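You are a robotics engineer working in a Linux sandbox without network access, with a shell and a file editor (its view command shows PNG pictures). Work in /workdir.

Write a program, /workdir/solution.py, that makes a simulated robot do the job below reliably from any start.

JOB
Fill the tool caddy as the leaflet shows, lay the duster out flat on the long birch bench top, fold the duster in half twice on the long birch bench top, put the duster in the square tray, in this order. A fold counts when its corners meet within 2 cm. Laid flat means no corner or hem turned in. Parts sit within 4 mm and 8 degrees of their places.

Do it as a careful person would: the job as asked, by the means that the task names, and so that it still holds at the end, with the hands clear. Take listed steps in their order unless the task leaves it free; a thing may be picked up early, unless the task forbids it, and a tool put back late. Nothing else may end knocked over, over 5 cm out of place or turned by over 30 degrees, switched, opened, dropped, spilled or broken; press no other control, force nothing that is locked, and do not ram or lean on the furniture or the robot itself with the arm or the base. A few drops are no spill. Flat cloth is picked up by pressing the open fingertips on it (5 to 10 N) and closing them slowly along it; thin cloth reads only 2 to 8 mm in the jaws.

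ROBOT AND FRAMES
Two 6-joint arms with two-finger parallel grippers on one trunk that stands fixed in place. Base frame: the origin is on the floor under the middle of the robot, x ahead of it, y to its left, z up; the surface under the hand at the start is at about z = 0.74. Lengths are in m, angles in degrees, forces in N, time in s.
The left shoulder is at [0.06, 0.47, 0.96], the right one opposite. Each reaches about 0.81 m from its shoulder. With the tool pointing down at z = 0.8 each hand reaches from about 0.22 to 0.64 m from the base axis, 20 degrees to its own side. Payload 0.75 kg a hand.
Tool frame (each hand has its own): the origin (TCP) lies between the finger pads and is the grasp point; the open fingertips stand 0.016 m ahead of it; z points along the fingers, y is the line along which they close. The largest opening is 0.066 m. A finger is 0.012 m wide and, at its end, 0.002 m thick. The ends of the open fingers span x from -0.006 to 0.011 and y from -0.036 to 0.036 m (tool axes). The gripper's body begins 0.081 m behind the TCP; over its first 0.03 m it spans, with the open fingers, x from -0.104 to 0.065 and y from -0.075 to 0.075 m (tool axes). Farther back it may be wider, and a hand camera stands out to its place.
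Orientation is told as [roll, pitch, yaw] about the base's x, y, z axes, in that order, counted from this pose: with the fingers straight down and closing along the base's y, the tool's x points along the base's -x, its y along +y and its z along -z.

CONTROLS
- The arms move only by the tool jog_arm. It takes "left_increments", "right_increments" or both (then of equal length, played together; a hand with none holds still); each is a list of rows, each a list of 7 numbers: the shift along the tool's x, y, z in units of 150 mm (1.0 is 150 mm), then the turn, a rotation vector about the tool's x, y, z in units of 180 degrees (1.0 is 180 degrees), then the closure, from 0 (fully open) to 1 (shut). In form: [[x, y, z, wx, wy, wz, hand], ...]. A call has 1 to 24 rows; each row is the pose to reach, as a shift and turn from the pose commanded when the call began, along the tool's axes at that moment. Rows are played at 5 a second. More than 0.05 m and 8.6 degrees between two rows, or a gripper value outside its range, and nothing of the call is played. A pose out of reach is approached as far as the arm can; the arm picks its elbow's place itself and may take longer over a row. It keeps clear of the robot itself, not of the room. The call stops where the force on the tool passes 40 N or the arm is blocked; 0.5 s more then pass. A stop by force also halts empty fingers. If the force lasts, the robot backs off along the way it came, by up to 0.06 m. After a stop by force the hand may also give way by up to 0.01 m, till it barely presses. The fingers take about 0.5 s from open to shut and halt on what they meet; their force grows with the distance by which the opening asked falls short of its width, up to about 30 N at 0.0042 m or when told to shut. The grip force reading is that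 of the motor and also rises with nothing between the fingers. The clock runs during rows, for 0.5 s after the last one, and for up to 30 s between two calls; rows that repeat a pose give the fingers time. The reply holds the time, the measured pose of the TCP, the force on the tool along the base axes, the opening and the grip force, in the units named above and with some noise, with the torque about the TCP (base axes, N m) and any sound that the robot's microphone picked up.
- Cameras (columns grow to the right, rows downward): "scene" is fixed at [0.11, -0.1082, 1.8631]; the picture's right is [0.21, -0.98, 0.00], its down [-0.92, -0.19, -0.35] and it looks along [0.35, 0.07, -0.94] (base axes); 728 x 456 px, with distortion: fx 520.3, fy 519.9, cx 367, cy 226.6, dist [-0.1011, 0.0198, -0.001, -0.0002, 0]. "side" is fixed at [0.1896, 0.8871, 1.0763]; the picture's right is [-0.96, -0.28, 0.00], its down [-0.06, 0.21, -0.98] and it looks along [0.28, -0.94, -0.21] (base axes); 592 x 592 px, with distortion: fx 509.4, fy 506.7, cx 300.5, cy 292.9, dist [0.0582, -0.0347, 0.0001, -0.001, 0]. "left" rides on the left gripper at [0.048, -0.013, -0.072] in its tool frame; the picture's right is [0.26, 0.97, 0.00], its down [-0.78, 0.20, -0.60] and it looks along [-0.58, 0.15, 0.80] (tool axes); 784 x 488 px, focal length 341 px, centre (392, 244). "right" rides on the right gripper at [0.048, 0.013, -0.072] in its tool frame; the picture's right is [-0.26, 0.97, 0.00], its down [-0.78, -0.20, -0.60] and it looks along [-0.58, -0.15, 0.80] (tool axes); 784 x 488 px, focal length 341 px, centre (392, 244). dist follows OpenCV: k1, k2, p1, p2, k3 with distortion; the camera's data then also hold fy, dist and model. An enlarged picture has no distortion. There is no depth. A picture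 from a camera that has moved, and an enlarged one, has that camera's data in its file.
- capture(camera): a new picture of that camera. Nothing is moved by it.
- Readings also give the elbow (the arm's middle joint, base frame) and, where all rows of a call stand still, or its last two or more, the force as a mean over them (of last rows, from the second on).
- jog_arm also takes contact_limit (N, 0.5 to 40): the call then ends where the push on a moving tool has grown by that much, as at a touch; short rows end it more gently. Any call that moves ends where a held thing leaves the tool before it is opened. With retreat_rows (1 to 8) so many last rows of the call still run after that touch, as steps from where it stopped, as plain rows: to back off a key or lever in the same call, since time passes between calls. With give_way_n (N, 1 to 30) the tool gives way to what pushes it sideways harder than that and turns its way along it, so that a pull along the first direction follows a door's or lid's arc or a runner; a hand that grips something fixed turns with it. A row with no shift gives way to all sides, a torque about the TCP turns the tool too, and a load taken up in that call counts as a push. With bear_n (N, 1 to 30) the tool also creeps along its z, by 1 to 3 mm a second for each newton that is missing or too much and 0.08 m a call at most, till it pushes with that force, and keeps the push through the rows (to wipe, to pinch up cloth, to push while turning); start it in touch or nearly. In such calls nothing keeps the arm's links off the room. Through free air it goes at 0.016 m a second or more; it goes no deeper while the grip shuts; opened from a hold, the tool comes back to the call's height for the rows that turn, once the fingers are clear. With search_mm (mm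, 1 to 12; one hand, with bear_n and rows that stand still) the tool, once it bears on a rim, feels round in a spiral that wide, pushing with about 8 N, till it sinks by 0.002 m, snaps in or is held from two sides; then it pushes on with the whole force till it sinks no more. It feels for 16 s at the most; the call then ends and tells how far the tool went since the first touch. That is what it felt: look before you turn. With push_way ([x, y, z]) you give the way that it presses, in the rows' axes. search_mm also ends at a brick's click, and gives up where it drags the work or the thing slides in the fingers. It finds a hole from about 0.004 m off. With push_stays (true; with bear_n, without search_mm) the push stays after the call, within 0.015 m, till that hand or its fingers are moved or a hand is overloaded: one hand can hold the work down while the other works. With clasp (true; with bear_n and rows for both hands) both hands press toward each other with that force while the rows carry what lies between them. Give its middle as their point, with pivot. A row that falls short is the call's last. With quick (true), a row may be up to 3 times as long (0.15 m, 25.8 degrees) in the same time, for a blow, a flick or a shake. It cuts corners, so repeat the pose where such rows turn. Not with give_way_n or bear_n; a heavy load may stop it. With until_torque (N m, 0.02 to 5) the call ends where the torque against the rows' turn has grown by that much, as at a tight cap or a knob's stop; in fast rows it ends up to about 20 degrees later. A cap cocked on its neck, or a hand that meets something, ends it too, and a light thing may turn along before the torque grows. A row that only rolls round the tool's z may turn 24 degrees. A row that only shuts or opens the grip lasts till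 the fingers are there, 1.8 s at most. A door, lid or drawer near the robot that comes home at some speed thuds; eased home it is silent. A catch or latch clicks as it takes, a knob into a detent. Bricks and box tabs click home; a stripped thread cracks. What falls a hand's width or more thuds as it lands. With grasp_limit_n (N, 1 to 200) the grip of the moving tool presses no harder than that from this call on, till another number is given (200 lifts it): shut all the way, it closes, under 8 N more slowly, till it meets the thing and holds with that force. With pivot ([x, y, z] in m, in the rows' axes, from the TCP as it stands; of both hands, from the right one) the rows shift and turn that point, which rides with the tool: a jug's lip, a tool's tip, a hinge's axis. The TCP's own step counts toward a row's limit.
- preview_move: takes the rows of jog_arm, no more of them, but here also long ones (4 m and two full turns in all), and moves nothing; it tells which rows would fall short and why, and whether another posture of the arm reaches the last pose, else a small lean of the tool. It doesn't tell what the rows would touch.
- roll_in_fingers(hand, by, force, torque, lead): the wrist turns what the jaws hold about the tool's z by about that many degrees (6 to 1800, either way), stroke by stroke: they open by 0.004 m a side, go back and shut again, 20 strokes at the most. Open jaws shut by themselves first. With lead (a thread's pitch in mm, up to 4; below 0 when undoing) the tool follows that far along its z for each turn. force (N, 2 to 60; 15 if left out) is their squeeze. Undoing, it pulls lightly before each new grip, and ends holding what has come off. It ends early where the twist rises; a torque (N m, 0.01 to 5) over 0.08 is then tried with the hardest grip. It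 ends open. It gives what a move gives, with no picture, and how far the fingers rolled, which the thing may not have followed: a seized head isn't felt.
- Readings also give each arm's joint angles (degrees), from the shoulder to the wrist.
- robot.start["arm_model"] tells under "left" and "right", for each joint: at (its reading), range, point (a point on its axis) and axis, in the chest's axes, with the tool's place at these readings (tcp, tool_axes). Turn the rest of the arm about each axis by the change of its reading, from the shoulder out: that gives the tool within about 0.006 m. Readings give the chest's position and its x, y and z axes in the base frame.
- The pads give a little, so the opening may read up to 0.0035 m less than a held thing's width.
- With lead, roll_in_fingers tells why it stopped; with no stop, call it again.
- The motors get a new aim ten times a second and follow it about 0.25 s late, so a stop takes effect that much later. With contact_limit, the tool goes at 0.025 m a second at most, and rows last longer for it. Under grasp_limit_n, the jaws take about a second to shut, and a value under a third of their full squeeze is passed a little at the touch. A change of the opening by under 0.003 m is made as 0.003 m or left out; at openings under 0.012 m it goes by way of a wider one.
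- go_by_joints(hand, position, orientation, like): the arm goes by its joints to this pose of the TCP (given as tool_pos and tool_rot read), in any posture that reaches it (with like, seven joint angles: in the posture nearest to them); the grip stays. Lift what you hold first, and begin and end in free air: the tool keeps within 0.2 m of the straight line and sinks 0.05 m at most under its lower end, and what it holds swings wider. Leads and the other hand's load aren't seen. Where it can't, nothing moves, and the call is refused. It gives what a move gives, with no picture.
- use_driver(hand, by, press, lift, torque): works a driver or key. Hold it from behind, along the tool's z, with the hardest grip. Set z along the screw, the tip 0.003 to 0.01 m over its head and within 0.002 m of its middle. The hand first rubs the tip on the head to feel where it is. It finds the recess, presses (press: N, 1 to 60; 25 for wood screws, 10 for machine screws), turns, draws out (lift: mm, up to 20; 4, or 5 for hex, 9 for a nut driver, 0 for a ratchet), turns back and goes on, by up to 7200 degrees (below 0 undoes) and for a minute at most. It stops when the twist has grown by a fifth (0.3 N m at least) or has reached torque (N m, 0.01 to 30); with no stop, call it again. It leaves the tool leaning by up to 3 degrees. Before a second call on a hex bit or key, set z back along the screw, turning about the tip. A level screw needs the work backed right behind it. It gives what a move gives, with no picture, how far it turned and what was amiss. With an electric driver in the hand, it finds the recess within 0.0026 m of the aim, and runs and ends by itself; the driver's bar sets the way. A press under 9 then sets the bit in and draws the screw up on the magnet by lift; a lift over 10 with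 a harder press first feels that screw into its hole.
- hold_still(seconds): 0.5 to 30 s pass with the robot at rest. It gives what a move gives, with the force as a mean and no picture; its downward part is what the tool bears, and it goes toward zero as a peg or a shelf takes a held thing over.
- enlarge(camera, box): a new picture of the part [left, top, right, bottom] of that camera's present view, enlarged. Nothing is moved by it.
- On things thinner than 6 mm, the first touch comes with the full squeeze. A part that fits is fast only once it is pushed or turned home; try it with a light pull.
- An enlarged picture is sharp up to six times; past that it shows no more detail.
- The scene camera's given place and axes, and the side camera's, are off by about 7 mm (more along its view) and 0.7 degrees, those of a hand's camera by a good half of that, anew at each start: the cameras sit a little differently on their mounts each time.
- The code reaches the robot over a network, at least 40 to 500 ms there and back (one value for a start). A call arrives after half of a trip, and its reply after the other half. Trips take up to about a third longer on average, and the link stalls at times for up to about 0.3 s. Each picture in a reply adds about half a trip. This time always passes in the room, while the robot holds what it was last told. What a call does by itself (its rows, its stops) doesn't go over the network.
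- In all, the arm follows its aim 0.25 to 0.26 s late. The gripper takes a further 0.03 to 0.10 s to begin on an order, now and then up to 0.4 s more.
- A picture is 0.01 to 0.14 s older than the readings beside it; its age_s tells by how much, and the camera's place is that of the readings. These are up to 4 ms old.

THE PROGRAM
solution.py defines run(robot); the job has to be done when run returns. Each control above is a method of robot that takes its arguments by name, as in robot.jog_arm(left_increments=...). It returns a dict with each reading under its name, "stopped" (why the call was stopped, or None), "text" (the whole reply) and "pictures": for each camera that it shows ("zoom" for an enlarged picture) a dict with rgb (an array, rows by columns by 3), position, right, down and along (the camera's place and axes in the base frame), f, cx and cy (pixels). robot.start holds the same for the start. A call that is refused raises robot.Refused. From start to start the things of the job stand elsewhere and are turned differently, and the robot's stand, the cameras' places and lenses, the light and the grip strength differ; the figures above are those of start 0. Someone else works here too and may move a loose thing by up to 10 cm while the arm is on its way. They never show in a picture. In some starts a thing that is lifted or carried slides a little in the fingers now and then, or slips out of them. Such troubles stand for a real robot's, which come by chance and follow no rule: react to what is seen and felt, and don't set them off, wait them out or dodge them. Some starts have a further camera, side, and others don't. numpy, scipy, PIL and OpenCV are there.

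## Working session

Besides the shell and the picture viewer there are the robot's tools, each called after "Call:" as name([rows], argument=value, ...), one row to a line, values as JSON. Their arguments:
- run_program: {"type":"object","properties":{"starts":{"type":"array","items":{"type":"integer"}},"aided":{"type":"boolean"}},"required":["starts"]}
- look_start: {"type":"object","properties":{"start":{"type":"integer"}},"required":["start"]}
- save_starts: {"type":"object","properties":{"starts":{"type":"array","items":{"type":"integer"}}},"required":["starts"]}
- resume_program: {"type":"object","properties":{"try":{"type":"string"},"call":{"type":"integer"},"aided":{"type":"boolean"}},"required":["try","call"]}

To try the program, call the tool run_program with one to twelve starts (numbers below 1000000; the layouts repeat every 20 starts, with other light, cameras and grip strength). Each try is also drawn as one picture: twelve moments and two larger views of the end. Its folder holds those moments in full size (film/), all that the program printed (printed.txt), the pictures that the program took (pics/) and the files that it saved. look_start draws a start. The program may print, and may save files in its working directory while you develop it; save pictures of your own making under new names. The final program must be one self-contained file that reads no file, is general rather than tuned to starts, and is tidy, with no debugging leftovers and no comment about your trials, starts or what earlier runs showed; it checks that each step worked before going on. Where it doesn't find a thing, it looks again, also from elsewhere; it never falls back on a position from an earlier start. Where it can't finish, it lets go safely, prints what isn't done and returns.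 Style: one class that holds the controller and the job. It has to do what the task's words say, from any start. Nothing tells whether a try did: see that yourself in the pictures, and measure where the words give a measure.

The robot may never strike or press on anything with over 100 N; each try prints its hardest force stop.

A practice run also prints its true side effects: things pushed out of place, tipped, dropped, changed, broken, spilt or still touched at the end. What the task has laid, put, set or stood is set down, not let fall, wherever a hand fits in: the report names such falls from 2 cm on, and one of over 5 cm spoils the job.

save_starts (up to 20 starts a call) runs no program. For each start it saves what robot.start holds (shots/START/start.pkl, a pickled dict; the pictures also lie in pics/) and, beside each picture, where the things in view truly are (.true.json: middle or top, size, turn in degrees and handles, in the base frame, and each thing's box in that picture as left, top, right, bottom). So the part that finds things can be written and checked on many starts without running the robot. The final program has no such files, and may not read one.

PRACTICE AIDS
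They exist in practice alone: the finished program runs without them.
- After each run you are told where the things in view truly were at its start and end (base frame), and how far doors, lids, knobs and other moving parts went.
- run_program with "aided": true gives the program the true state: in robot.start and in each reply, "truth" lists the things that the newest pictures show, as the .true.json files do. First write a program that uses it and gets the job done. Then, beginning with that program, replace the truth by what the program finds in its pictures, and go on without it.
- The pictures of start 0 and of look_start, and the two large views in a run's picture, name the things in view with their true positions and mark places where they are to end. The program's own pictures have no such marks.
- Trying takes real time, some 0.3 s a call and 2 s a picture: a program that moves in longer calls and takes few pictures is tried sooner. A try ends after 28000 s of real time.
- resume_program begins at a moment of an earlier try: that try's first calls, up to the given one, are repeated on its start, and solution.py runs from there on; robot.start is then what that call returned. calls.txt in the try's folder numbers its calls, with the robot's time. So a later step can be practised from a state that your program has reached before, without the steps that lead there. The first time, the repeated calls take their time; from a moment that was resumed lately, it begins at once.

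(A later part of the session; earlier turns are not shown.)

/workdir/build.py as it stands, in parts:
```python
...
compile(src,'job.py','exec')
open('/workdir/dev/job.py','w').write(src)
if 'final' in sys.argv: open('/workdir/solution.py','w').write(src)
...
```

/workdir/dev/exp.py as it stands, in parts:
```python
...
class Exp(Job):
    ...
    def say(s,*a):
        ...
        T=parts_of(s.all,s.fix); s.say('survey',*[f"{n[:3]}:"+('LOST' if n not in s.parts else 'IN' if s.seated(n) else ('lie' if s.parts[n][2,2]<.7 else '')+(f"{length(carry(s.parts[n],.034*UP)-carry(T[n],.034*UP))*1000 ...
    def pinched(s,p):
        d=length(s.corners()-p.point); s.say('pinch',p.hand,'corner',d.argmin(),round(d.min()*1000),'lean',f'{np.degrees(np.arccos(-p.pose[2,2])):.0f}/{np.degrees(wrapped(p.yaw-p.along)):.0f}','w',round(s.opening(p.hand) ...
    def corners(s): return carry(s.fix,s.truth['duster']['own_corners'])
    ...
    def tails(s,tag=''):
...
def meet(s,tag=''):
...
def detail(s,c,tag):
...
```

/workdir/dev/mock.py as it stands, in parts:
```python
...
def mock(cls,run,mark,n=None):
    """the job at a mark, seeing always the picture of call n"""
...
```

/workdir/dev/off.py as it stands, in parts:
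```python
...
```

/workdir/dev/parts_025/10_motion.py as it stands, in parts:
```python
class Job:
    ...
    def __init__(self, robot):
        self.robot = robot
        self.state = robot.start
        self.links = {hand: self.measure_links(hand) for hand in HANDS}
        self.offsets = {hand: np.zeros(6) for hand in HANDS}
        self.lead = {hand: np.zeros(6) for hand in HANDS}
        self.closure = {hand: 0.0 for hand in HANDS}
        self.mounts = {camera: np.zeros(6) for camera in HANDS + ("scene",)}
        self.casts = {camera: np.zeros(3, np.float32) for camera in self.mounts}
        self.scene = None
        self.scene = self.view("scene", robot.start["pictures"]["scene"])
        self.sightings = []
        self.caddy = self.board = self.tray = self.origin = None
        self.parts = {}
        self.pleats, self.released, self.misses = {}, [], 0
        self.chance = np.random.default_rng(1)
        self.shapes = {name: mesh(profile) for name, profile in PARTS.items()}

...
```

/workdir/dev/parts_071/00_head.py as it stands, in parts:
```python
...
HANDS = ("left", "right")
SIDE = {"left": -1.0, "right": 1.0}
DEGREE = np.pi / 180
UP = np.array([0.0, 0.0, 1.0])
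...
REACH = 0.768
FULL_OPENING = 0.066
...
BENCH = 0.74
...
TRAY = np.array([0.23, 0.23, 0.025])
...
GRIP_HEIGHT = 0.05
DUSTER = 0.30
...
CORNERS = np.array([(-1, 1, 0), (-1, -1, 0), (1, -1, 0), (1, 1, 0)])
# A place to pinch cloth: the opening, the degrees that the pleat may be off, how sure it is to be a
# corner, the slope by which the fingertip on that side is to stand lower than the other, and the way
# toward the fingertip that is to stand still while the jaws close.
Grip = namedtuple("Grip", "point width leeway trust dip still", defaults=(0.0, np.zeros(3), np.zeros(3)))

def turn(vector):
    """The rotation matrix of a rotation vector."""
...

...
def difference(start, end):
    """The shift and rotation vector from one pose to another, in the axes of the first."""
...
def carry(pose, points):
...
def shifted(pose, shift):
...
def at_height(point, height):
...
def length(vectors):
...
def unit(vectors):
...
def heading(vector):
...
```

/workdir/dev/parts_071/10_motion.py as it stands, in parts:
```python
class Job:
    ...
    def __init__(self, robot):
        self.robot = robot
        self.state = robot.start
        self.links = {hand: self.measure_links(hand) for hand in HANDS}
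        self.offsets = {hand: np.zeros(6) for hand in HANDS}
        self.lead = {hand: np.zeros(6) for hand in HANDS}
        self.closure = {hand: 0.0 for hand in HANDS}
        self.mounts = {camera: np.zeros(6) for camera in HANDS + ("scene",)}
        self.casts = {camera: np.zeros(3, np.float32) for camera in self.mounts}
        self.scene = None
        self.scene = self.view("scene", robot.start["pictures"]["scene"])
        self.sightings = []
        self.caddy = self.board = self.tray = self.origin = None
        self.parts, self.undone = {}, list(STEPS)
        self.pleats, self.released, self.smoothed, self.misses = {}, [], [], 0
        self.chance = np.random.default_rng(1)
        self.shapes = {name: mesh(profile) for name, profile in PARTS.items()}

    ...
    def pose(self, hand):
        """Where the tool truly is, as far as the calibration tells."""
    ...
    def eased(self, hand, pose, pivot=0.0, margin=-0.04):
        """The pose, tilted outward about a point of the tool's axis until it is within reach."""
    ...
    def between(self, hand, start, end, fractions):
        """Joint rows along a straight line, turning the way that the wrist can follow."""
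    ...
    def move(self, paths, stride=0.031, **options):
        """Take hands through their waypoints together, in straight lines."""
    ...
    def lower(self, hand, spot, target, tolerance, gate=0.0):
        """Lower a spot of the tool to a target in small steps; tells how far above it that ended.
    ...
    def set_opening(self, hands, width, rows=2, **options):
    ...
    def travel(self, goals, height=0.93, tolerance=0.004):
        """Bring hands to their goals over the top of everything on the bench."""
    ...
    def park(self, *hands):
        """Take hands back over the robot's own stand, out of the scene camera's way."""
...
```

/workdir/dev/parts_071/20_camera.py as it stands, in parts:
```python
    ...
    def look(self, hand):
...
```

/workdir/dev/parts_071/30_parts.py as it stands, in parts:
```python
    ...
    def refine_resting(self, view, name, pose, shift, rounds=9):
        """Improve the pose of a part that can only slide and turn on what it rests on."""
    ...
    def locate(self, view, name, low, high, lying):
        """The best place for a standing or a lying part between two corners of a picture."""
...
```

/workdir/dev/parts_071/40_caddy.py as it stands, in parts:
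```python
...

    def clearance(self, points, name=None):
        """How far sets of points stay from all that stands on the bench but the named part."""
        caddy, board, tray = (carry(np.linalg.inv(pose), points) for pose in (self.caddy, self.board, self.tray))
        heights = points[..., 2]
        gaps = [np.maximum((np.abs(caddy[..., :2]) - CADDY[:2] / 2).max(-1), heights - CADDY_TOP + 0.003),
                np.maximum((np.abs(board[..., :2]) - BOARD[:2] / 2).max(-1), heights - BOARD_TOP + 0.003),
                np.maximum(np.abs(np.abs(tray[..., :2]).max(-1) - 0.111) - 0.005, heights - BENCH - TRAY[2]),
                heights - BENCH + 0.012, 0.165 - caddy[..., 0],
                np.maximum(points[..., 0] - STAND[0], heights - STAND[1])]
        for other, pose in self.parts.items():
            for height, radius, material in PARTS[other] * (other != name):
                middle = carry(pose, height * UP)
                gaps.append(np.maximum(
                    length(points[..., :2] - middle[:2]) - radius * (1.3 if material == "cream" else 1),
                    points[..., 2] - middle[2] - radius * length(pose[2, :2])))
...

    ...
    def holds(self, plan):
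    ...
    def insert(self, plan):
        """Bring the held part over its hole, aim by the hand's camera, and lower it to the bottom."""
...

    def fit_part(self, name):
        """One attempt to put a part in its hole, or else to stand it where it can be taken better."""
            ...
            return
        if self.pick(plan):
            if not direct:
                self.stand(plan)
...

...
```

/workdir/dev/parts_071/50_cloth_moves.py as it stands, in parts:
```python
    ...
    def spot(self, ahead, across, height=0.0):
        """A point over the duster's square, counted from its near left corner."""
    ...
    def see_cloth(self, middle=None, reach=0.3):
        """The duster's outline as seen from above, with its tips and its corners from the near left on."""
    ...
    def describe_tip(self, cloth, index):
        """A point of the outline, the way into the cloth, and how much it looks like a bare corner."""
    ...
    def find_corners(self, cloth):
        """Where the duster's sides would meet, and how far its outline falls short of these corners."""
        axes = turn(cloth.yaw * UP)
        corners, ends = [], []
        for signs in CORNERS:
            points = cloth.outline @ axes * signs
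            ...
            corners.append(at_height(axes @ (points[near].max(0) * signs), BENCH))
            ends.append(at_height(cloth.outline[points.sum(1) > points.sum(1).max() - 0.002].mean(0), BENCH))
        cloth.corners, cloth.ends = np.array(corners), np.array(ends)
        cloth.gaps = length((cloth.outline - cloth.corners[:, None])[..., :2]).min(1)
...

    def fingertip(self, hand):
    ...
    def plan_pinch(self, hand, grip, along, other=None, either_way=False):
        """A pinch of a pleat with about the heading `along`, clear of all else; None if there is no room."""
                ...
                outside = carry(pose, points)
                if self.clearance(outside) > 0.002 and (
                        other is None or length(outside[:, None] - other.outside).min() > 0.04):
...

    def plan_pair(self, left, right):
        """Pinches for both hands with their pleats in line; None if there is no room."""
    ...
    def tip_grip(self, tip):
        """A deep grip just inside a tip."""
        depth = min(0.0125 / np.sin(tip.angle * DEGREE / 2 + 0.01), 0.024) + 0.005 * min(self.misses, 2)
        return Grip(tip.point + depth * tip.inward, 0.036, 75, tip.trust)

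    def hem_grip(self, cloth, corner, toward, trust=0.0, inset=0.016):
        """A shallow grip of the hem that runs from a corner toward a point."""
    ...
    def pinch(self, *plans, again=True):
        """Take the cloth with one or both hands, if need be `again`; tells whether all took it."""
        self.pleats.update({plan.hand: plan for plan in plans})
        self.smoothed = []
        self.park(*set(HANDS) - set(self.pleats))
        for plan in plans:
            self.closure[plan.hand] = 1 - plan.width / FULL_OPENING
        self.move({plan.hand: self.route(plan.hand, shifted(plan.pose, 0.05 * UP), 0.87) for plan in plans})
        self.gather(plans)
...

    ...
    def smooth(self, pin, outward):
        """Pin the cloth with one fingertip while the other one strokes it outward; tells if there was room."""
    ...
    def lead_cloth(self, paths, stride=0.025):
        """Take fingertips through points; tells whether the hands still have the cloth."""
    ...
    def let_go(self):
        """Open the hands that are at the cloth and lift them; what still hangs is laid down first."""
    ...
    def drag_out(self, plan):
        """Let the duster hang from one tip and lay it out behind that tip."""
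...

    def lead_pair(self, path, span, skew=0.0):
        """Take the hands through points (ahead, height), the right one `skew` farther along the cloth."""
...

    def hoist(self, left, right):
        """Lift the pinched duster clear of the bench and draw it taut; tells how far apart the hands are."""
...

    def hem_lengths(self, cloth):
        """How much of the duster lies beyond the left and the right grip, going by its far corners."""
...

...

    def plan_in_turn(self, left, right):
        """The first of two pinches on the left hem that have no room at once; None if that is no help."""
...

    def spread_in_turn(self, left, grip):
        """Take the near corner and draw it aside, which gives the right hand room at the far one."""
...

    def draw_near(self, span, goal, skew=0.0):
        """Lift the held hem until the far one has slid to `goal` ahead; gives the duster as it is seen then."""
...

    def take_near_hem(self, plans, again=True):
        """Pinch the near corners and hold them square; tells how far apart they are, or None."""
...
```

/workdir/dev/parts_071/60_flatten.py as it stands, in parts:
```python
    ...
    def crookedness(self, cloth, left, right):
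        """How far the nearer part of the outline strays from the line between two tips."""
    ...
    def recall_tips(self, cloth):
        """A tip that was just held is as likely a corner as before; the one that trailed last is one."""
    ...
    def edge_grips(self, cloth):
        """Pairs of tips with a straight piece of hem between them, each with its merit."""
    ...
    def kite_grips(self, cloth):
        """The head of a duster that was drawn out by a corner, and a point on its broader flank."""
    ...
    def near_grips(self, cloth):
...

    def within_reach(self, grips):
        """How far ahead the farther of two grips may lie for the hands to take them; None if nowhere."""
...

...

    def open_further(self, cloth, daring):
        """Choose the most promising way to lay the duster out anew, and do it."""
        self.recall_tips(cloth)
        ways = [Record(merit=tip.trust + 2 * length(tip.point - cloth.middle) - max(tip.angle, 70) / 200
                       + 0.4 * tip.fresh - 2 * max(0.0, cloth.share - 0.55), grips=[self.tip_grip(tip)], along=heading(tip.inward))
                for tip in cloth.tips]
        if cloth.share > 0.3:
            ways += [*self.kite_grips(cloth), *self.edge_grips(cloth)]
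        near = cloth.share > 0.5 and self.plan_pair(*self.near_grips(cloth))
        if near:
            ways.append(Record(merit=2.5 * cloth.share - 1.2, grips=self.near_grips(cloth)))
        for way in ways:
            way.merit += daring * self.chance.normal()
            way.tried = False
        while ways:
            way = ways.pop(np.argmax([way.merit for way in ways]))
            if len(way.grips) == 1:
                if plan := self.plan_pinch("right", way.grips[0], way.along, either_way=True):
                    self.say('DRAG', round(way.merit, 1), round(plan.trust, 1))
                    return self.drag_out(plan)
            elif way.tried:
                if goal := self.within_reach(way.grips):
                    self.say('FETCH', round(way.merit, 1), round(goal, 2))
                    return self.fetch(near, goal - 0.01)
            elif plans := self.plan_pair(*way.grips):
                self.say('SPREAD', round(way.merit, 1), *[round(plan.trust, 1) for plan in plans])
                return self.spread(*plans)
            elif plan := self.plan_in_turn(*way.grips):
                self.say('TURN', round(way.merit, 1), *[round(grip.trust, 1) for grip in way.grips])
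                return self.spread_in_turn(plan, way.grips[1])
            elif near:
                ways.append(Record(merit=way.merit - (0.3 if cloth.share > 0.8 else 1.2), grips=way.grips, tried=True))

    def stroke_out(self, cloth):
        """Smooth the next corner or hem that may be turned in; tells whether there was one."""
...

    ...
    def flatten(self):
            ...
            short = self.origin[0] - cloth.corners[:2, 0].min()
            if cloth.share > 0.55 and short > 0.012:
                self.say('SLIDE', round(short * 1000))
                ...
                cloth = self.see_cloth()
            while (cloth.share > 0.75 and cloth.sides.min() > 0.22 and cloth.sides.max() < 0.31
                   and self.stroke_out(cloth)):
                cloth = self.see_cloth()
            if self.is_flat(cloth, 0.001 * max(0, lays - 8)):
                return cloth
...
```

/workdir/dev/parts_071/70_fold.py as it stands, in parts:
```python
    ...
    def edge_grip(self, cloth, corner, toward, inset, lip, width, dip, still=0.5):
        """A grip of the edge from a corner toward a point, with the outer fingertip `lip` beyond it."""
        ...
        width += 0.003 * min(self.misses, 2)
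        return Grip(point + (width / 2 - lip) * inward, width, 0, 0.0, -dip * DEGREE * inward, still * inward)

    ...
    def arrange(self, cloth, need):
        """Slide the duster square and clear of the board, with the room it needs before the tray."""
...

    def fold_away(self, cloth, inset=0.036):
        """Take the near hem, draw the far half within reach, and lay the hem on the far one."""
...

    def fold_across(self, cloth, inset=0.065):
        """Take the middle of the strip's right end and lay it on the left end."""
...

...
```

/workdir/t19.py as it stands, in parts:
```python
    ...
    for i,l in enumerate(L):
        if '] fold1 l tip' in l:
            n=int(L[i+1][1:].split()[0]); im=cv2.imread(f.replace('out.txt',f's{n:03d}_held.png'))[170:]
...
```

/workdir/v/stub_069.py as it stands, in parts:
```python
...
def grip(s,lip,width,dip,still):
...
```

View /workdir/v/a.png

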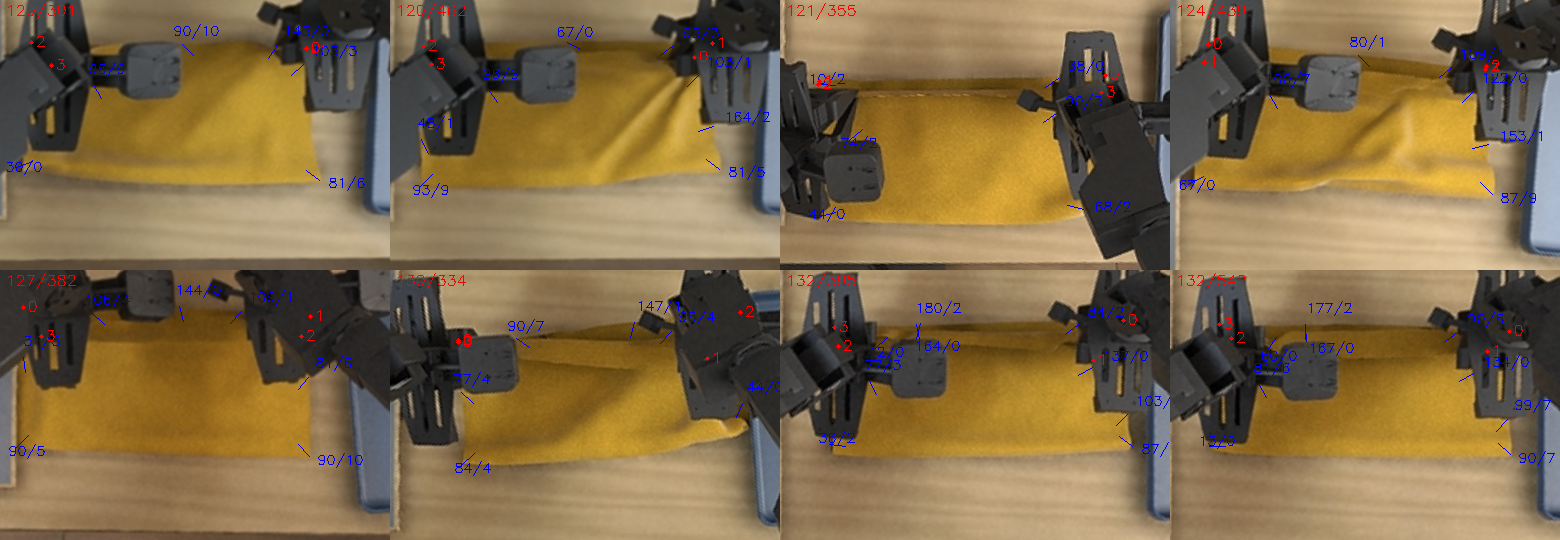

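```bash
cd /workdir && cat > edit1.py <<'E'
import re
def sub(f,old,new,count=1):
    s=open('parts/'+f).read(); assert s.count(old)>=1,(f,old); assert count!=1 or s.count(old)==1,(f,old,'many'); open('parts/'+f,'w').write(s.replace(old,new))
def method(f,name,new):
    s=open('parts/'+f).read(); m=re.search(r'    def '+name+r'\(.*?(?=\n    def |\n\n\ndef |\Z)',s,re.S); assert m,name
    tail='\n' if m.group(0).endswith('\n') else ''
    s=s[:m.start()]+(new.strip('\n')+tail if new else '')+s[m.end()+(0 if new else 1):]; open('parts/'+f,'w').write(s)
E
cat > e1.py <<'E'
from edit1 import *
# A. caddy
method('40_caddy.py','pick','''
    def hover(self, plan):
        """Look at the part from just above; gives its pose, or None if it is not there."""
        hand, name, part = plan.hand, plan.name, self.parts[plan.name]
        self.closure[hand] = 1 - (plan.width + 0.016) / FULL_OPENING
        over = shifted(plan.start, UP * (0.035 + (self.shapes[name].height - GRIP_HEIGHT) * part[2, 2]))
        if self.travel({hand: self.eased(hand, over)}, 0.9):
            return None
        view = self.look(hand)
        seen = self.refine_resting(view, name, part, 0.004, 14)
        self.say('hover', name, round(seen.score, 2), difference(part, seen.pose) * 1000)
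        if part[2, 2] < 0.7 and seen.score < 0.45:
            return part  # The duster may hide a lying part from the hand's camera.
        if seen.score < 0.4:
            other = self.locate(view, name, part[:2, 3] - 0.05, part[:2, 3] + 0.05, False)
            self.say('other', round(other.score, 2), difference(part, other.pose) * 1000)
            seen = other if other.score > seen.score + 0.08 else seen
        return seen.pose if seen.score > 0.28 else None

    def pick(self, plan, seen):
        """Take the part, which was seen close to where the plan has it; tells whether it is held."""
        hand = plan.hand
        start = seen @ np.linalg.inv(self.parts[plan.name]) @ plan.start
        self.move({hand: [shifted(start, UP * (self.pose(hand)[2, 3] - start[2, 3] - 0.01)),
                          shifted(start, 0.02 * UP)]}, stride=0.012)
        if self.lower(hand, np.zeros(3), start[:3, 3], 0.0012, 0.004) > 0.008:
            return False
        plan.held = np.linalg.inv(self.pose(hand)) @ seen
        plan.held[1, 3] -= carry(plan.held, GRIP_HEIGHT * UP)[1]
        self.set_opening([hand], 0, 3, grasp_limit_n=22)
        return self.holds(plan)
''')
sub('40_caddy.py','def fit_part(self, name):','def fit_part(self, name, replans=2):')
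sub('40_caddy.py','''        if self.pick(plan):
''','''        self.park(*set(HANDS) - {plan.hand})
        seen = self.hover(plan)
        if seen is not None and length(seen[:3, 3] - self.parts[name][:3, 3]) > 0.012:
            self.parts[name] = seen
            if replans:
                return self.fit_part(name, replans - 1)
        elif seen is not None and self.pick(plan, seen):
''')
# B. berth
sub('40_caddy.py','''    def clearance(self, points, name=None):
        """How far sets of points stay from all that stands on the bench but the named part."""
        caddy, board, tray = (carry(np.linalg.inv(pose), points) for pose in (self.caddy, self.board, self.tray))''',
'''    def clearance(self, points, name=None, berth=0.0):
        """How far sets of points stay from all on the bench but the named part, with a berth round the tray."""
        caddy, board, tray = (carry(np.linalg.inv(pose), points) for pose in (self.caddy, self.board, self.tray))''')
sub('40_caddy.py','''np.maximum(np.abs(np.abs(tray[..., :2]).max(-1) - 0.111) - 0.005, heights - BENCH - TRAY[2]),''',
'''np.maximum(np.abs(np.abs(tray[..., :2]).max(-1) - 0.111) - 0.005 - berth,
                           heights - BENCH - TRAY[2]),''')
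sub('00_head.py','''# corner, the slope by which the fingertip on that side is to stand lower than the other, and the way
# toward the fingertip that is to stand still while the jaws close.
Grip = namedtuple("Grip", "point width leeway trust dip still", defaults=(0.0, np.zeros(3), np.zeros(3)))''',
'''# corner, the slope by which the fingertip on that side is to stand lower than the other, the way
# toward the fingertip that is to stand still while the jaws close, and the berth to give the tray.
Grip = namedtuple("Grip", "point width leeway trust dip still berth",
                  defaults=(0.0, np.zeros(3), np.zeros(3), 0.004))''')
f='50_cloth_moves.py'
sub(f,'self.clearance(outside) > 0.002','self.clearance(outside, berth=grip.berth) > 0.002')
sub(f,'0.036, 75, tip.trust)','0.036, 75, tip.trust, berth=0.012)')
sub('70_fold.py','still * inward)','still * inward, 0.0)')
# C. flatten
sub(f,'''        axes = turn(cloth.yaw * UP)
        corners, ends = [], []
''','''        axes, corners, ends = turn(cloth.yaw * UP), [], []
''')
sub(f,'''            ends.append(at_height(cloth.outline[points.sum(1) > points.sum(1).max() - 0.002].mean(0), BENCH))
''','''            outward = cloth.outline @ turn(np.clip(cloth.yaw, -0.2, 0.2) * UP) @ signs
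            ends.append(at_height(cloth.outline[outward > outward.max() - 0.002].mean(0), BENCH))
''')
sub(f,'''"""Where the duster's sides would meet, and how far its outline falls short of these corners."""''','''"""Where the duster's sides would meet, where its outline ends toward there, and the gaps between."""''')
sub(f,'''        self.smoothed = []
''','')
sub('10_motion.py','self.pleats, self.released, self.smoothed, self.misses = {}, [], [], 0','self.pleats, self.released, self.misses = {}, [], 0')
sub(f,'''        for plan in plans:
            self.pinched(plan)
''','''        self.pinched(*plans)
''')
method(f,'lead_pair','''
    def lead_pair(self, paths, span):
        """Take the hands, `span` apart, through the same points (ahead, height) or each through its own."""
        paths = np.broadcast_to(paths, (2, *np.shape(paths)[-2:]))
        widths = np.sqrt(np.maximum(span ** 2 - length(paths[0] - paths[1]) ** 2, min(span, 0.2) ** 2))
        return self.lead_cloth({hand: [self.spot(ahead, (DUSTER + SIDE[hand] * width) / 2, height)
                                       for (ahead, height), width in zip(path, widths)]
                                for hand, path in zip(HANDS, paths)})
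''')
method(f,'hem_lengths','''
    def far_hem(self, cloth):
        """The middle of the duster's far hem, the way along it to the right, and the way beyond it."""
        along = unit(cloth.ends[2] - cloth.ends[3])
        return cloth.ends[2:].mean(0), along, np.cross(UP, along)

    def grip_depths(self, cloth):
        """How far the left and the right hand's fingertips are from the far hem."""
        middle, _, onward = self.far_hem(cloth)
        return np.array([(middle - self.fingertip(hand)) @ onward for hand in HANDS])

    def far_hem_is_whole(self, cloth):
        tips = [self.describe_tip(cloth, length(cloth.outline - end).argmin()) for end in cloth.ends[2:]]
        return 0.255 < length(cloth.ends[2] - cloth.ends[3]) < 0.31 and self.crookedness(cloth, *tips) < 0.02
''')
method(f,'spread','''
    def spread(self, plans):
        """Hold the duster taut by two points and lay it down, square, by drawing it toward the robot."""
        if self.pinch(*plans):
            span = self.hoist(*plans)
            shoulder = self.links["left"].shoulder - self.origin
            far = min(0.36, self.board[0, 3] + 0.235 - self.origin[0],
                      shoulder[0] + np.sqrt(REACH ** 2 - (shoulder[1] + (DUSTER - span) / 2) ** 2))
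            path, skew, end = [], 0.0, 0.02
            for _ in range(2):
                path += [(far - 0.06, 0.345), (far, 0.31), (far - 0.05, 0.255), (min(0.22, far - 0.125), 0.195),
                         (min(0.07, far - 0.28), 0.05), (min(0.04, far - 0.295), 0.01)]
                onward = unit(np.array([(max(0.0, 0.14 - height), -height) for _, height in path]))
                if not self.lead_pair([path + SIDE[hand] * skew / 2 * onward for hand in HANDS], span):
                    break
                cloth = self.see_cloth()
                hems = DUSTER - self.grip_depths(cloth)
                self.say('hems', hems * 1000, round(cloth.yaw / DEGREE), round(span, 3), self.far_hem_is_whole(cloth))
                if not self.far_hem_is_whole(cloth) or hems.max() > 0.17:
                    break
                if hems.max() > 0.06:
                    return self.fetch(span, DUSTER - hems)
                end = np.clip(hems.mean(), 0.02, 0.04)
                if path[0][1] < 0.3 or abs(hems[1] - hems[0]) < 0.012:
                    break
                path, skew = [(0.1, 0.2)], hems[1] - hems[0]
            self.lead_pair([[(min(end, far - 0.295) + SIDE[hand] * skew / 2, 0.01)] for hand in HANDS], span)
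        self.let_go()
''')
method(f,'plan_in_turn','')
method(f,'spread_in_turn','')
method(f,'draw_near','''
    def reach_of_far_hem(self, cloth):
        """How far ahead the far hem may lie for the hands to take its corners."""
        grips = [self.hem_grip(cloth, *cloth.ends[pair]) for pair in ([3, 2], [2, 3])]
        for ahead in (0.19, 0.175, 0.16):
            bounds = self.spot(-0.05, DUSTER), self.spot(ahead, 0.01)
            if self.plan_pair(*(grip._replace(point=np.clip(grip.point, *bounds)) for grip in grips)):
                return ahead
        return 0.145

    def draw_near(self, span, depths, goal=0.19):
        """Lift the held hem until the far one has slid within reach; gives the duster as it is seen then."""
        excess = np.minimum(depths - goal - 0.01, 0.1)
        for _ in range(4):
            if not self.lead_pair([[(-0.01 - min(more, 0.0), np.clip(more / 0.7, 0.012, 0.19))]
                                   for more in excess], span):
                return None
            cloth = self.see_cloth()
            misses = cloth.ends[:1:-1, 0] - self.origin[0] - self.reach_of_far_hem(cloth)
            self.say('draw', excess * 1000, misses * 1000)
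            if (misses < (0.005, 0.013)).all():
                break
            excess += 0.85 * misses
        return cloth

    def fetch(self, span, depths):
        """Draw the far hem within reach by the held one, and lay that one down in a loose fold."""
        if cloth := self.draw_near(span, depths):
            limit = cloth.ends[2:, 0].min() - self.origin[0] - 0.08
            self.lead_pair([[(ahead + min(0.7 * height * out, max(0.0, limit - ahead)), 0.012 + 0.7 * height * up)
                             for out, up in ((0, 1), (0.5, 0.75), (1, 0.05))]
                            for ahead, _, height in (self.fingertip(hand) - self.origin for hand in HANDS)], span)
        self.let_go()
        self.released = [Record(point=end, trust=0.0) for end in self.see_cloth().ends[:2]]
''')
f='60_flatten.py'
method(f,'within_reach','')
method(f,'fetch','')
method(f,'open_further','''
    def open_further(self, cloth, daring):
        """Choose the most promising way to lay the duster out anew, and do it."""
        self.recall_tips(cloth)
        ways = [Record(merit=tip.trust + 2 * length(tip.point - cloth.middle) - max(tip.angle, 70) / 200
                       + 0.4 * tip.fresh - 2 * max(0.0, cloth.share - 0.55), grips=[self.tip_grip(tip)],
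                       along=heading(tip.inward)) for tip in cloth.tips]
        ways += [Record(merit=-2.0, grips=[Grip(point, 0.036, 90)], along=0.0)
                 for point in cloth.inside[self.chance.integers(len(cloth.inside), size=12)]]
        if cloth.share > 0.3:
            ways += self.edge_grips(cloth)
        if cloth.share > 0.36:
            ways += self.kite_grips(cloth)
        near = cloth.share > 0.5 and self.plan_pair(*self.near_grips(cloth))
        if near:
            ways.append(Record(merit=2.5 * cloth.share - 1.2, grips=self.near_grips(cloth)))
        for way in ways:
            way.merit += daring * self.chance.normal()
        while ways:
            way = ways.pop(np.argmax([way.merit for way in ways]))
            if not way.grips:
                self.say('FETCH', round(way.merit, 1))
                span = self.take_near_hem(near)
                return self.fetch(span, self.grip_depths(cloth)) if span else self.let_go()
            if len(way.grips) == 1:
                if plan := self.plan_pinch("right", way.grips[0], way.along, either_way=True):
                    self.say('DRAG', round(way.merit, 1), round(plan.trust, 1))
                    return self.drag_out(plan)
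            elif plans := self.plan_pair(*way.grips):
                self.say('SPREAD', round(way.merit, 1), *[round(plan.trust, 1) for plan in plans])
                return self.spread(plans)
            elif near and length([grip.point for grip in way.grips] - cloth.ends[:1:-1]).max() < 0.04:
                ways.append(Record(merit=way.merit - (0.3 if cloth.share > 0.8 else 1.0), grips=[]))
''')
method(f,'stroke_out','''
    def strokes(self, cloth):
        """Strokes (name, pin, way) for the hems and corners that may be turned in, the likeliest first."""
        pairs = [(1, 2), (0, 3), (0, 0), (1, 1), (2, 2), (3, 3), (2, 1), (3, 0), (1, 0), (0, 1), (2, 3), (3, 2)]
        for own, other in pairs:
            corner, side = cloth.corners[own], cloth.corners[own] - cloth.corners[other]
            if own == other and cloth.gaps[own] > 0.009:
                outward = turn(cloth.yaw * UP) @ unit(CORNERS[own])
                yield (own, other), corner - min(2 * cloth.gaps[own] + 0.015, 0.06) * outward, outward
            elif own != other and length(side) < 0.286:
                outward, inward = unit(side), unit(cloth.middle - corner)
                aside = unit(inward - outward * (outward @ inward))
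                yield (own, other), corner - 0.045 * outward + 0.018 * aside, outward

    def stroke_out(self, cloth):
        """Smooth a nearly flat duster for as long as that helps; gives it as it is seen then."""
        done, fruitless = [], 0
        while fruitless < 3 and cloth.share > 0.75 and cloth.sides.min() > 0.22 and cloth.sides.max() < 0.31:
            stroke = next((stroke for stroke in self.strokes(cloth) if stroke[0] not in done), None)
            if stroke is None:
                break
            done.append(stroke[0])
            if self.smooth(*stroke[1:]):
                self.say('SMOOTH', *stroke[0])
                before, cloth = cloth, self.see_cloth()
                gain = max((cloth.sides - before.sides).max(), (before.gaps - cloth.gaps).max())
                fruitless = (fruitless + 1) * (gain < 0.004)
        return cloth
''')
sub(f,'cloth.share > 0.55 and short > 0.012','cloth.share > 0.75 and short > 0.012')
sub(f,'''            while (cloth.share > 0.75 and cloth.sides.min() > 0.22 and cloth.sides.max() < 0.31
                   and self.stroke_out(cloth)):
                cloth = self.see_cloth()
''','''            cloth = self.stroke_out(cloth)
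''')
E
python e1.py && python build.py && grep -n "def fit_part" -A28 parts/40_caddy.py | tail -22
```

```text
1783 lines
177-        self.say('plan', name, direct, plan and (plan.hand, round(plan.cost, 1)))
178-        if plan is None:
179-            return
180-        self.park(*set(HANDS) - {plan.hand})
181-        seen = self.hover(plan)
182-        if seen is not None and length(seen[:3, 3] - self.parts[name][:3, 3]) > 0.012:
183-            self.parts[name] = seen
184-            if replans:
185-                return self.fit_part(name, replans - 1)
186-        elif seen is not None and self.pick(plan, seen):
187-            if not direct:
188-                self.stand(plan)
189-            elif not self.insert(plan) and self.holds(plan):
190-                plan.goal = self.parts[name]
191-                self.stand(plan)
192-            self.parts[name] = plan.goal
193-        self.release(plan)
194-
195-    def fill_caddy(self):
196-        attempts = dict.fromkeys(PARTS, 0)
197-        while True:
198-            self.survey()
```

```bash
cd /workdir && cat > e2.py <<'E'
from edit1 import *
f='70_fold.py'
method(f,'fold_away','''
    def fold_line(self, cloth, onward, places):
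        """How far along `onward` the fold of the held duster lies, level with each of some places."""
        axes = np.c_[np.cross(onward, UP), onward]
        across, ahead = ((cloth.outline - cloth.middle) @ axes).T
        bands = np.round(across / 0.005) * 0.005
        levels, rear = np.array([(band, ahead[bands == band].min()) for band in np.unique(bands)]).T
        line = least_squares(lambda line: np.r_[np.polyval(line, levels) - rear, 0.03 * line[0]],
                             [0, np.percentile(rear, 30)], loss="cauchy", f_scale=0.003).x
        return np.polyval(line, (places - cloth.middle) @ axes[:, 0]) + cloth.middle @ onward

    def take_for_folding(self, cloth, inset):
        """Pinch the near hem and draw the far one within reach.

        Gives the duster as it is seen then, the hands' span, and how much cloth lies beyond each grip.
        """
        grips = [self.edge_grip(cloth, *cloth.ends[pair], inset, 0.007, 0.028, 2) for pair in ([0, 1], [1, 0])]
        pairs = (self.plan_pair(*(grip._replace(leeway=leeway) for grip, leeway in zip(grips, leeways)))
                 for leeways in ((0, 0), (15, 0), (0, 15), (15, 15), (30, 30)))
        plans = next(filter(None, pairs), None)
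        sides, goal = length(cloth.ends[:2] - cloth.ends[:1:-1]), self.reach_of_far_hem(cloth)
        self.say('hem sides', sides * 1000, ((cloth.ends - self.origin)[:, :2] * [1000, -1000]).round().astype(int).tolist()); self.meet('flat')
        span = plans and self.take_near_hem(plans, again=False)
        if span and self.lead_cloth({plan.hand: [plan.point + (-0.008, 0, 0.012)] for plan in plans}):
            depths = self.grip_depths(self.see_cloth())
            self.say('hems', (sides - depths) * 1000)
            if cloth := self.draw_near(span, depths, goal):
                return cloth, span, sides - depths
        return None

    def lay_on_far_hem(self, cloth, span, hems):
        """Bring the held hem close to the far one, then as much farther as puts the fold in the middle."""
        middle, along, onward = self.far_hem(cloth)
        for plan in self.pleats.values():
            plan.yaw += heading(onward) - 2 * plan.swerve
        aims = middle + np.outer([-span / 2, span / 2], along) - np.outer(hems + 0.025, onward)
        path = [height * UP - short * onward
                for short, height in ((0.115, 0.11), (0.07, 0.095), (0.03, 0.05), (0.0, 0.016))]
        if not self.lead_cloth({hand: aim + path for hand, aim in zip(HANDS, aims)}, 0.015):
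            return False
        held = self.see_cloth()
        far = middle @ onward + np.clip(((held.outline - middle) @ onward).max(), -0.005, 0.012)
        under = far - self.fold_line(held, onward, aims)
        advances = np.clip(2 * (under - 0.145), 0.0, 0.045)
        self.say('under', under * 1000, 'drift', round((far - middle @ onward) * 1000), 'adv', advances * 1000)
        laid = self.lead_cloth({hand: [aim + advance * onward + height * UP for height in (0.014, 0.009)]
                                for hand, aim, advance in zip(HANDS, aims, advances)}, 0.012)
        self.tails('fold1'); self.under(far, onward, aims)
        return laid

    def smooth_strip(self, cloth, corners):
        """Stroke the upper layer out over some of the strip's far corners."""
        for own in corners:
            inward = unit(cloth.corners[5 - own] - cloth.corners[own])
            back = unit(cloth.corners[3 - own] - cloth.corners[own])
            self.smooth(cloth.corners[own] + 0.056 * back + 0.036 * inward, -back); self.meet('s')
            self.smooth(cloth.corners[own] + 0.038 * back + 0.038 * inward, -unit(back + inward)); self.meet('s')

    def fold_away(self, cloth):
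        """Take the near hem, draw the far half within reach, and lay the hem on the far one."""
        taken = self.take_for_folding(self.arrange(cloth, 0.003), 0.036)
        laid = taken and self.lay_on_far_hem(*taken)
        self.let_go()
        if laid:
            cloth = self.see_cloth(); self.meet('raw1'); self.detail(cloth, 'raw1')
            self.smooth_strip(cloth, (3, 2))
''')
method(f,'fold_across','''
    def lay_on_left_end(self, cloth, strip, inset):
        """Bring the held end close to the left one, then as much farther as puts the fold in the middle."""
        plan, onward = self.pleats["right"], unit(strip[1] - strip[0])
        left_end = cloth.corners[3] + inset * np.cross(UP, onward)
        hem = length(strip[1] - strip[0]) - (left_end - self.fingertip("right")) @ onward
        self.say('hem', round(hem * 1000), round(length(strip[1] - strip[0]) * 1000))
        aim = left_end - ((hem + 0.032) / 2 + 0.016) * onward
        self.lead_cloth({"right": [aim - short * onward + height * UP for short, height in (
            (0.17, 0.04), (0.13, 0.085), (0.09, 0.095))]}, 0.015)
        for short, height, tilt in ((0.05, 0.08, 20), (0.018, 0.045, 30), (0.0, 0.018, 30)):
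            plan.tilt = tilt * DEGREE * np.cross(UP, onward)
            if not self.lead_cloth({"right": [aim - short * onward + height * UP]}, 0.015):
                return False
        under = left_end @ onward - self.fold_line(self.see_cloth(), onward, aim)
        advance = np.clip(2 * under - length(strip[1] - strip[0]) - 0.005, 0.005, 0.035)
        self.say('under', round(under * 1000), 'adv', round(advance * 1000))
        laid = self.lead_cloth({"right": [aim + advance * onward + 0.014 * UP]}, 0.012)
        self.tails('fold2'); self.under(left_end @ onward, onward, aim)
        return laid

    def smooth_packet(self, cloth):
        """Stroke the upper layers out over the packet's left edge and its open corner."""
        onward = unit(cloth.corners[3] - cloth.corners[2])
        inward = np.cross(UP, onward)
        self.smooth(cloth.corners[[0, 3]].mean(0) - 0.06 * onward, onward); self.meet('s')
        self.smooth(cloth.corners[3] - 0.04 * onward + 0.04 * inward, unit(onward - inward))

    def fold_across(self, cloth, inset=0.065):
        """Take the middle of the strip's right end and lay it on the left end."""
        cloth = self.arrange(cloth, 0.018)
        onward = unit(cloth.corners[3] - cloth.corners[2])
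        grip = self.edge_grip(cloth, cloth.corners[2], cloth.corners[1], inset, 0.004, 0.04, 3.5)
        plan = self.plan_pinch("right", grip, heading(onward) + np.pi / 2, either_way=True)
        laid = (plan and self.pinch(plan, again=False)
                and self.lead_cloth({"right": [plan.point - 0.008 * onward + 0.012 * UP]})
                and self.lay_on_left_end(self.see_cloth(), cloth.corners[2:], inset))
        self.let_go()
        if laid:
            cloth = self.see_cloth(); self.meet('raw2'); self.detail(cloth, 'raw2')
            self.smooth_packet(cloth)
''')
s=open('dev/exp.py').read()
s=s.replace("""    def pinched(s,p):
        d=""","""    def under(s,far,onward,aims): s.say('under2',(far-s.fold_line(s.see_cloth(),onward,aims))*1000)
    def pinched(s,*ps):
      for p in ps:
        d=""")
open('dev/exp.py','w').write(s)
E
python e2.py && python build.py && cat > t20.py <<'E'
import sys; sys.path.insert(0,'/workdir/dev')
from mock import *
from exp import Exp
import re,ast
for f in sorted(glob.glob('/workdir/runs/071_*/out.txt')):
    L=open(f).read().split('\n'); run=f.split('/')[-2]; j=None
    for i,l in enumerate(L):
        if '] fold1 l tip' not in l: continue
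        n=int(L[i+1][1:].split()[0]); n0=[int(p[1:].split()[0]) for p in L[:i] if '] held ' in p][-1]
        j=j or mock(Exp,run,'flat0'); j.park=lambda *a:None
        j.shown=j.pics[n0]; c0=j.see_cloth(); j.shown=j.pics[n]; c=j.see_cloth()
        m,al,on=j.far_hem(c0); aims=m+np.outer([-.11,.11],al); far=((c.outline-m)@on).max()
        ms=[]
        for p in L[i+1:i+24]:
            if 'pinch' in p or 'room' in p: break
            if 'MEET' in p: ms.append(np.array(ast.literal_eval(p[p.index('[['):])))
        pin=[int(p.split('corner ')[1].split()[0]) for p in L[:i] if '] pinch' in p][-2:]; C=ms[-1]
        err=[C[o]-C[[k for k in range(4) if k not in pin and abs(C[k,1]-C[o,1])<120][0]] for o in pin]
        u=(m@on+far-j.fold_line(c,on,aims))*1000
        print(run,n,'drift %.0f'%(far*1000),u,'pred',2*(145-u),'err',*err)
E
python t20.py
```

```text
1825 lines
071_start120 301 drift 10 [138.9 146.6] pred [12.2 -3.1] err [-12   9  21] [14 -2  0]
071_start120 462 drift 7 [148.9 136.7] pred [-7.8 16.5] err [-3  5 18] [ 16 -17   3]
071_start121 355 drift 7 [143.8 151.2] pred [  2.4 -12.3] err [10 -1  0] [-2  0  1]
071_start124 439 drift 7 [143.5 134.4] pred [ 2.9 21.2] err [-6  0  7] [11 -4  5]
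071_start127 382 drift 10 [139.8 156.9] pred [ 10.4 -23.8] err [3 5 1] [ 1 -3  5]
071_start130 334 drift 6 [144.9 126.7] pred [ 0.3 36.7] err [26 -1  3] [-84 -61   8]
071_start132 395 drift 16 [147.9 130.5] pred [-5.9 29. ] err [34  5  5] [ 19 -11   0]
071_start132 542 drift 8 [136.5 130.4] pred [17.  29.2] err [31 12  4] [29 -8  0]
```

```bash
cd /workdir && cat > t21.py <<'E'
import sys; sys.path.insert(0,'/workdir/dev')
from mock import *
from exp import Exp
import re,ast
ims=[]
for f in sorted(glob.glob('/workdir/runs/071_*/out.txt')):
    L=open(f).read().split('\n'); run=f.split('/')[-2]; j=None
    for i,l in enumerate(L):
        if '] fold1 l tip' not in l: continue
        n=int(L[i+1][1:].split()[0]); k0=[k for k in range(i) if '] held ' in L[k]][-1]; n0=int(L[k0][1:].split()[0])
        j=j or mock(Exp,run,'flat0'); j.park=lambda *a:None
        j.shown=j.pics[n0]; c0=j.see_cloth()
        T=np.array(ast.literal_eval(L[k0][L[k0].index('[['):L[k0].index(']]')+2])); T=T[np.argsort(-T[:,0])[:2]]; T=T[np.argsort(-T[:,1])]
        T1=np.array(ast.literal_eval(L[i+1][L[i+1].index('[['):L[i+1].index(']]')+2]))
        print(run,n0,'ends',((c0.ends[2:]-j.origin)[:,:2]*[1000,-1000]).round().astype(int).tolist(),'true',T.tolist(),'later',T1.tolist())
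        ims.append(cv2.imread(f.replace('out.txt',f's{n0:03d}_held.png'))[170:])
cv2.imwrite('/workdir/v/a.png',np.vstack([np.hstack(ims[i:i+4]) for i in range(0,len(ims),4)]))
E
python t21.py
```

```text
071_start120 299 ends [[180, 285], [180, 4]] true [[180, 284, 5], [182, 4, 1]] later [[180, 277, 23], [177, 284, 5], [186, 2, 1], [163, 23, 2]]
071_start120 460 ends [[183, 293], [180, 7]] true [[184, 292, 3], [182, 5, 1]] later [[171, 275, 30], [185, 293, 4], [182, 4, 1], [164, 13, 23]]
071_start121 353 ends [[149, 296], [143, 10]] true [[152, 296, 1], [146, 8, 1]] later [[154, 297, 1], [148, 11, 1], [145, 10, 16], [137, 293, 22]]
071_start124 437 ends [[160, 289], [178, 8]] true [[162, 289, 1], [180, 8, 1]] later [[184, 9, 1], [166, 6, 16], [162, 288, 6], [159, 287, 1]]
071_start127 380 ends [[189, 280], [177, -4]] true [[187, 282, 11], [179, -5, 1]] later [[192, -6, 1], [182, 281, 12], [162, 273, 21], [163, 13, 27]]
071_start130 332 ends [[172, 319], [170, 35]] true [[174, 322, 1], [171, 33, 1]] later [[158, 39, 13], [140, 288, 44], [186, 321, 1], [156, 39, 0]]
071_start132 393 ends [[160, 312], [174, 26]] true [[162, 313, 1], [173, 24, 4]] later [[179, 315, 1], [139, 285, 19], [152, 30, 7], [171, 26, 1]]
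071_start132 540 ends [[163, 308], [173, 20]] true [[163, 310, 1], [173, 20, 3]] later [[168, 311, 1], [148, 289, 35], [160, 33, 22], [174, 21, 2]]
```

View /workdir/v/a.png

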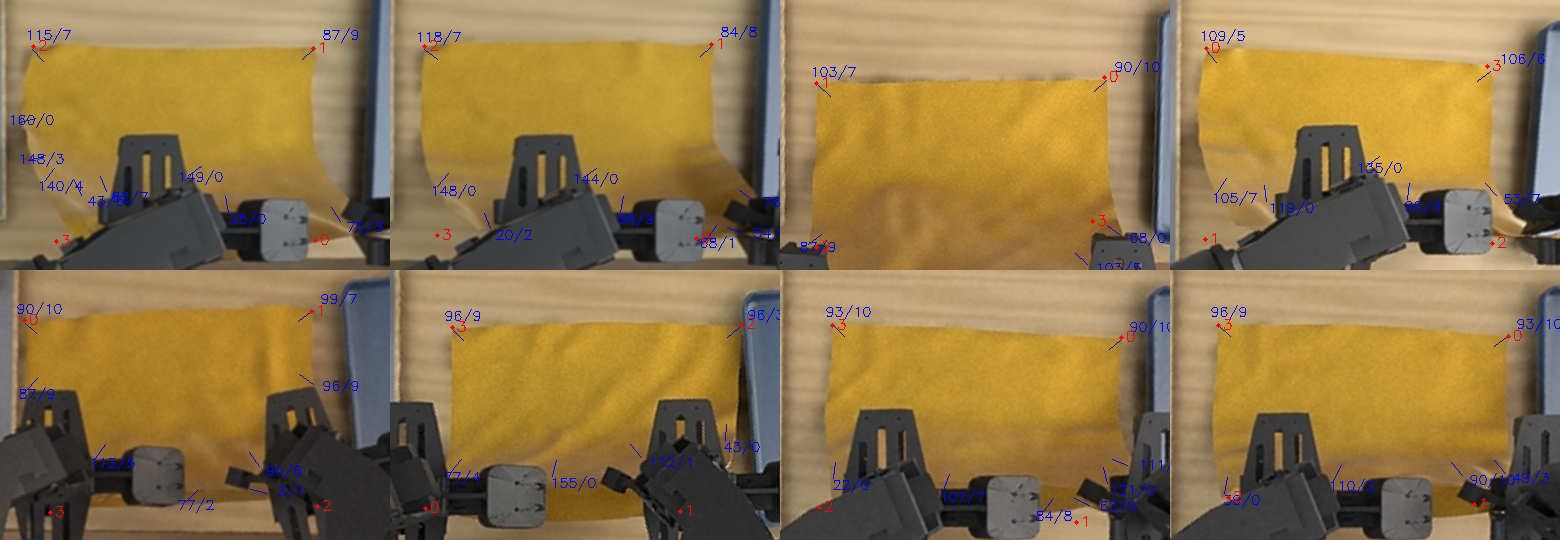

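```bash
cd /workdir && cat > e3.py <<'E'
from edit1 import *
f='70_fold.py'
method(f,'fold_line','''
    def extent(self, cloth, way, places):
        """How far a straight edge of the partly hidden duster lies along a way, level with some places."""
        across = np.cross(way, UP)
        bands = np.round((cloth.outline - cloth.middle) @ across / 0.005) * 0.005
        levels, edge = np.array([(band, (cloth.outline[bands == band] @ way).max())
                                 for band in np.unique(bands)]).T
        shown = edge > np.percentile(edge, 90) - 0.022
        line = least_squares(lambda line: np.r_[(np.polyval(line, levels) - edge)[shown], 0.04 * line[0]],
                             [0, np.percentile(edge, 80)], loss="cauchy", f_scale=0.002).x
        return np.polyval(line, (places - cloth.middle) @ across)
''')
sub(f,'''        far = middle @ onward + np.clip(((held.outline - middle) @ onward).max(), -0.005, 0.012)
        under = far - self.fold_line(held, onward, aims)
''','''        far = middle @ onward + np.clip(self.extent(held, onward, aims) - middle @ onward, -0.005, 0.012)
        under = far + self.extent(held, -onward, aims)
''')
sub(f,"round((far - middle @ onward) * 1000)","(far - middle @ onward) * 1000")
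sub(f,"under = left_end @ onward - self.fold_line(self.see_cloth(), onward, aim)","under = left_end @ onward + self.extent(self.see_cloth(), -onward, aim)")
s=open('dev/exp.py').read().replace("(far-s.fold_line(s.see_cloth(),onward,aims))","(far+s.extent(s.see_cloth(),-onward,aims))"); open('dev/exp.py','w').write(s)
s=open('t20.py').read().replace("u=(m@on+far-j.fold_line(c,on,aims))*1000","far=j.extent(c,on,aims)-m@on; u=(m@on+far+j.extent(c,-on,aims))*1000").replace("'drift %.0f'%(far*1000)","far*1000").replace("print(run,n,","F=[C[[k for k in range(4) if k not in pin and abs(C[k,1]-C[o,1])<120][0]] for o in pin]; print(run,n,'true',[round(((j.spot(q[0]/1000,q[1]/1000)-m)@on)*1000) for q in F],"); open('t20.py','w').write(s)
E
python e3.py && python build.py && python t20.py; grep -h "raw1" -B1 runs/071_*/out.txt | grep -o "sides.*" | head -8
```

```text
1826 lines
071_start120 301 true [-2, -7] [9.  6.5] [139.  142.9] pred [11.9  4.2] err [-12   9  21] [14 -2  0]
071_start120 462 true [3, -2] [10.3  4.7] [152.3 133.8] pred [-14.6  22.3] err [-3  5 18] [ 16 -17   3]
071_start121 355 true [-5, 1] [5.9 4.7] [142.8 149.6] pred [ 4.3 -9.2] err [10 -1  0] [-2  0  1]
071_start124 439 true [-9, -2] [14.5  1.9] [150.9 129.2] pred [-11.9  31.7] err [-6  0  7] [11 -4  5]
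071_start127 382 true [10, -13] [10.2  4.1] [140.1 151.2] pred [  9.8 -12.4] err [3 5 1] [ 1 -3  5]
071_start130 334 true [-15, 11] [-11.3  14.2] [127.  137.9] pred [35.9 14.1] err [26 -1  3] [-84 -61   8]
071_start132 395 true [-13, 27] [ 1.3 17.6] [133.5 132.5] pred [23.1 25. ] err [34  5  5] [ 19 -11   0]
071_start132 542 true [-10, 7] [3.9 8.4] [132.5 130.9] pred [24.9 28.2] err [31 12  4] [29 -8  0]
sides [304 147 299 133] gaps [ 8  3  6 12]
sides [304 136 296 147] gaps [4 6 3 8]
sides [298 145 296 151] gaps [4 9 3 6]
sides [305 144 300 146] gaps [4 4 7 9]
sides [295 150 295 146] gaps [3 3 7 6]
sides [289 126 290 133] gaps [7 7 4 3]
sides [308 150 296 163] gaps [ 5  6 10 11]
sides [302 130 297 131] gaps [4 4 5 5]
```

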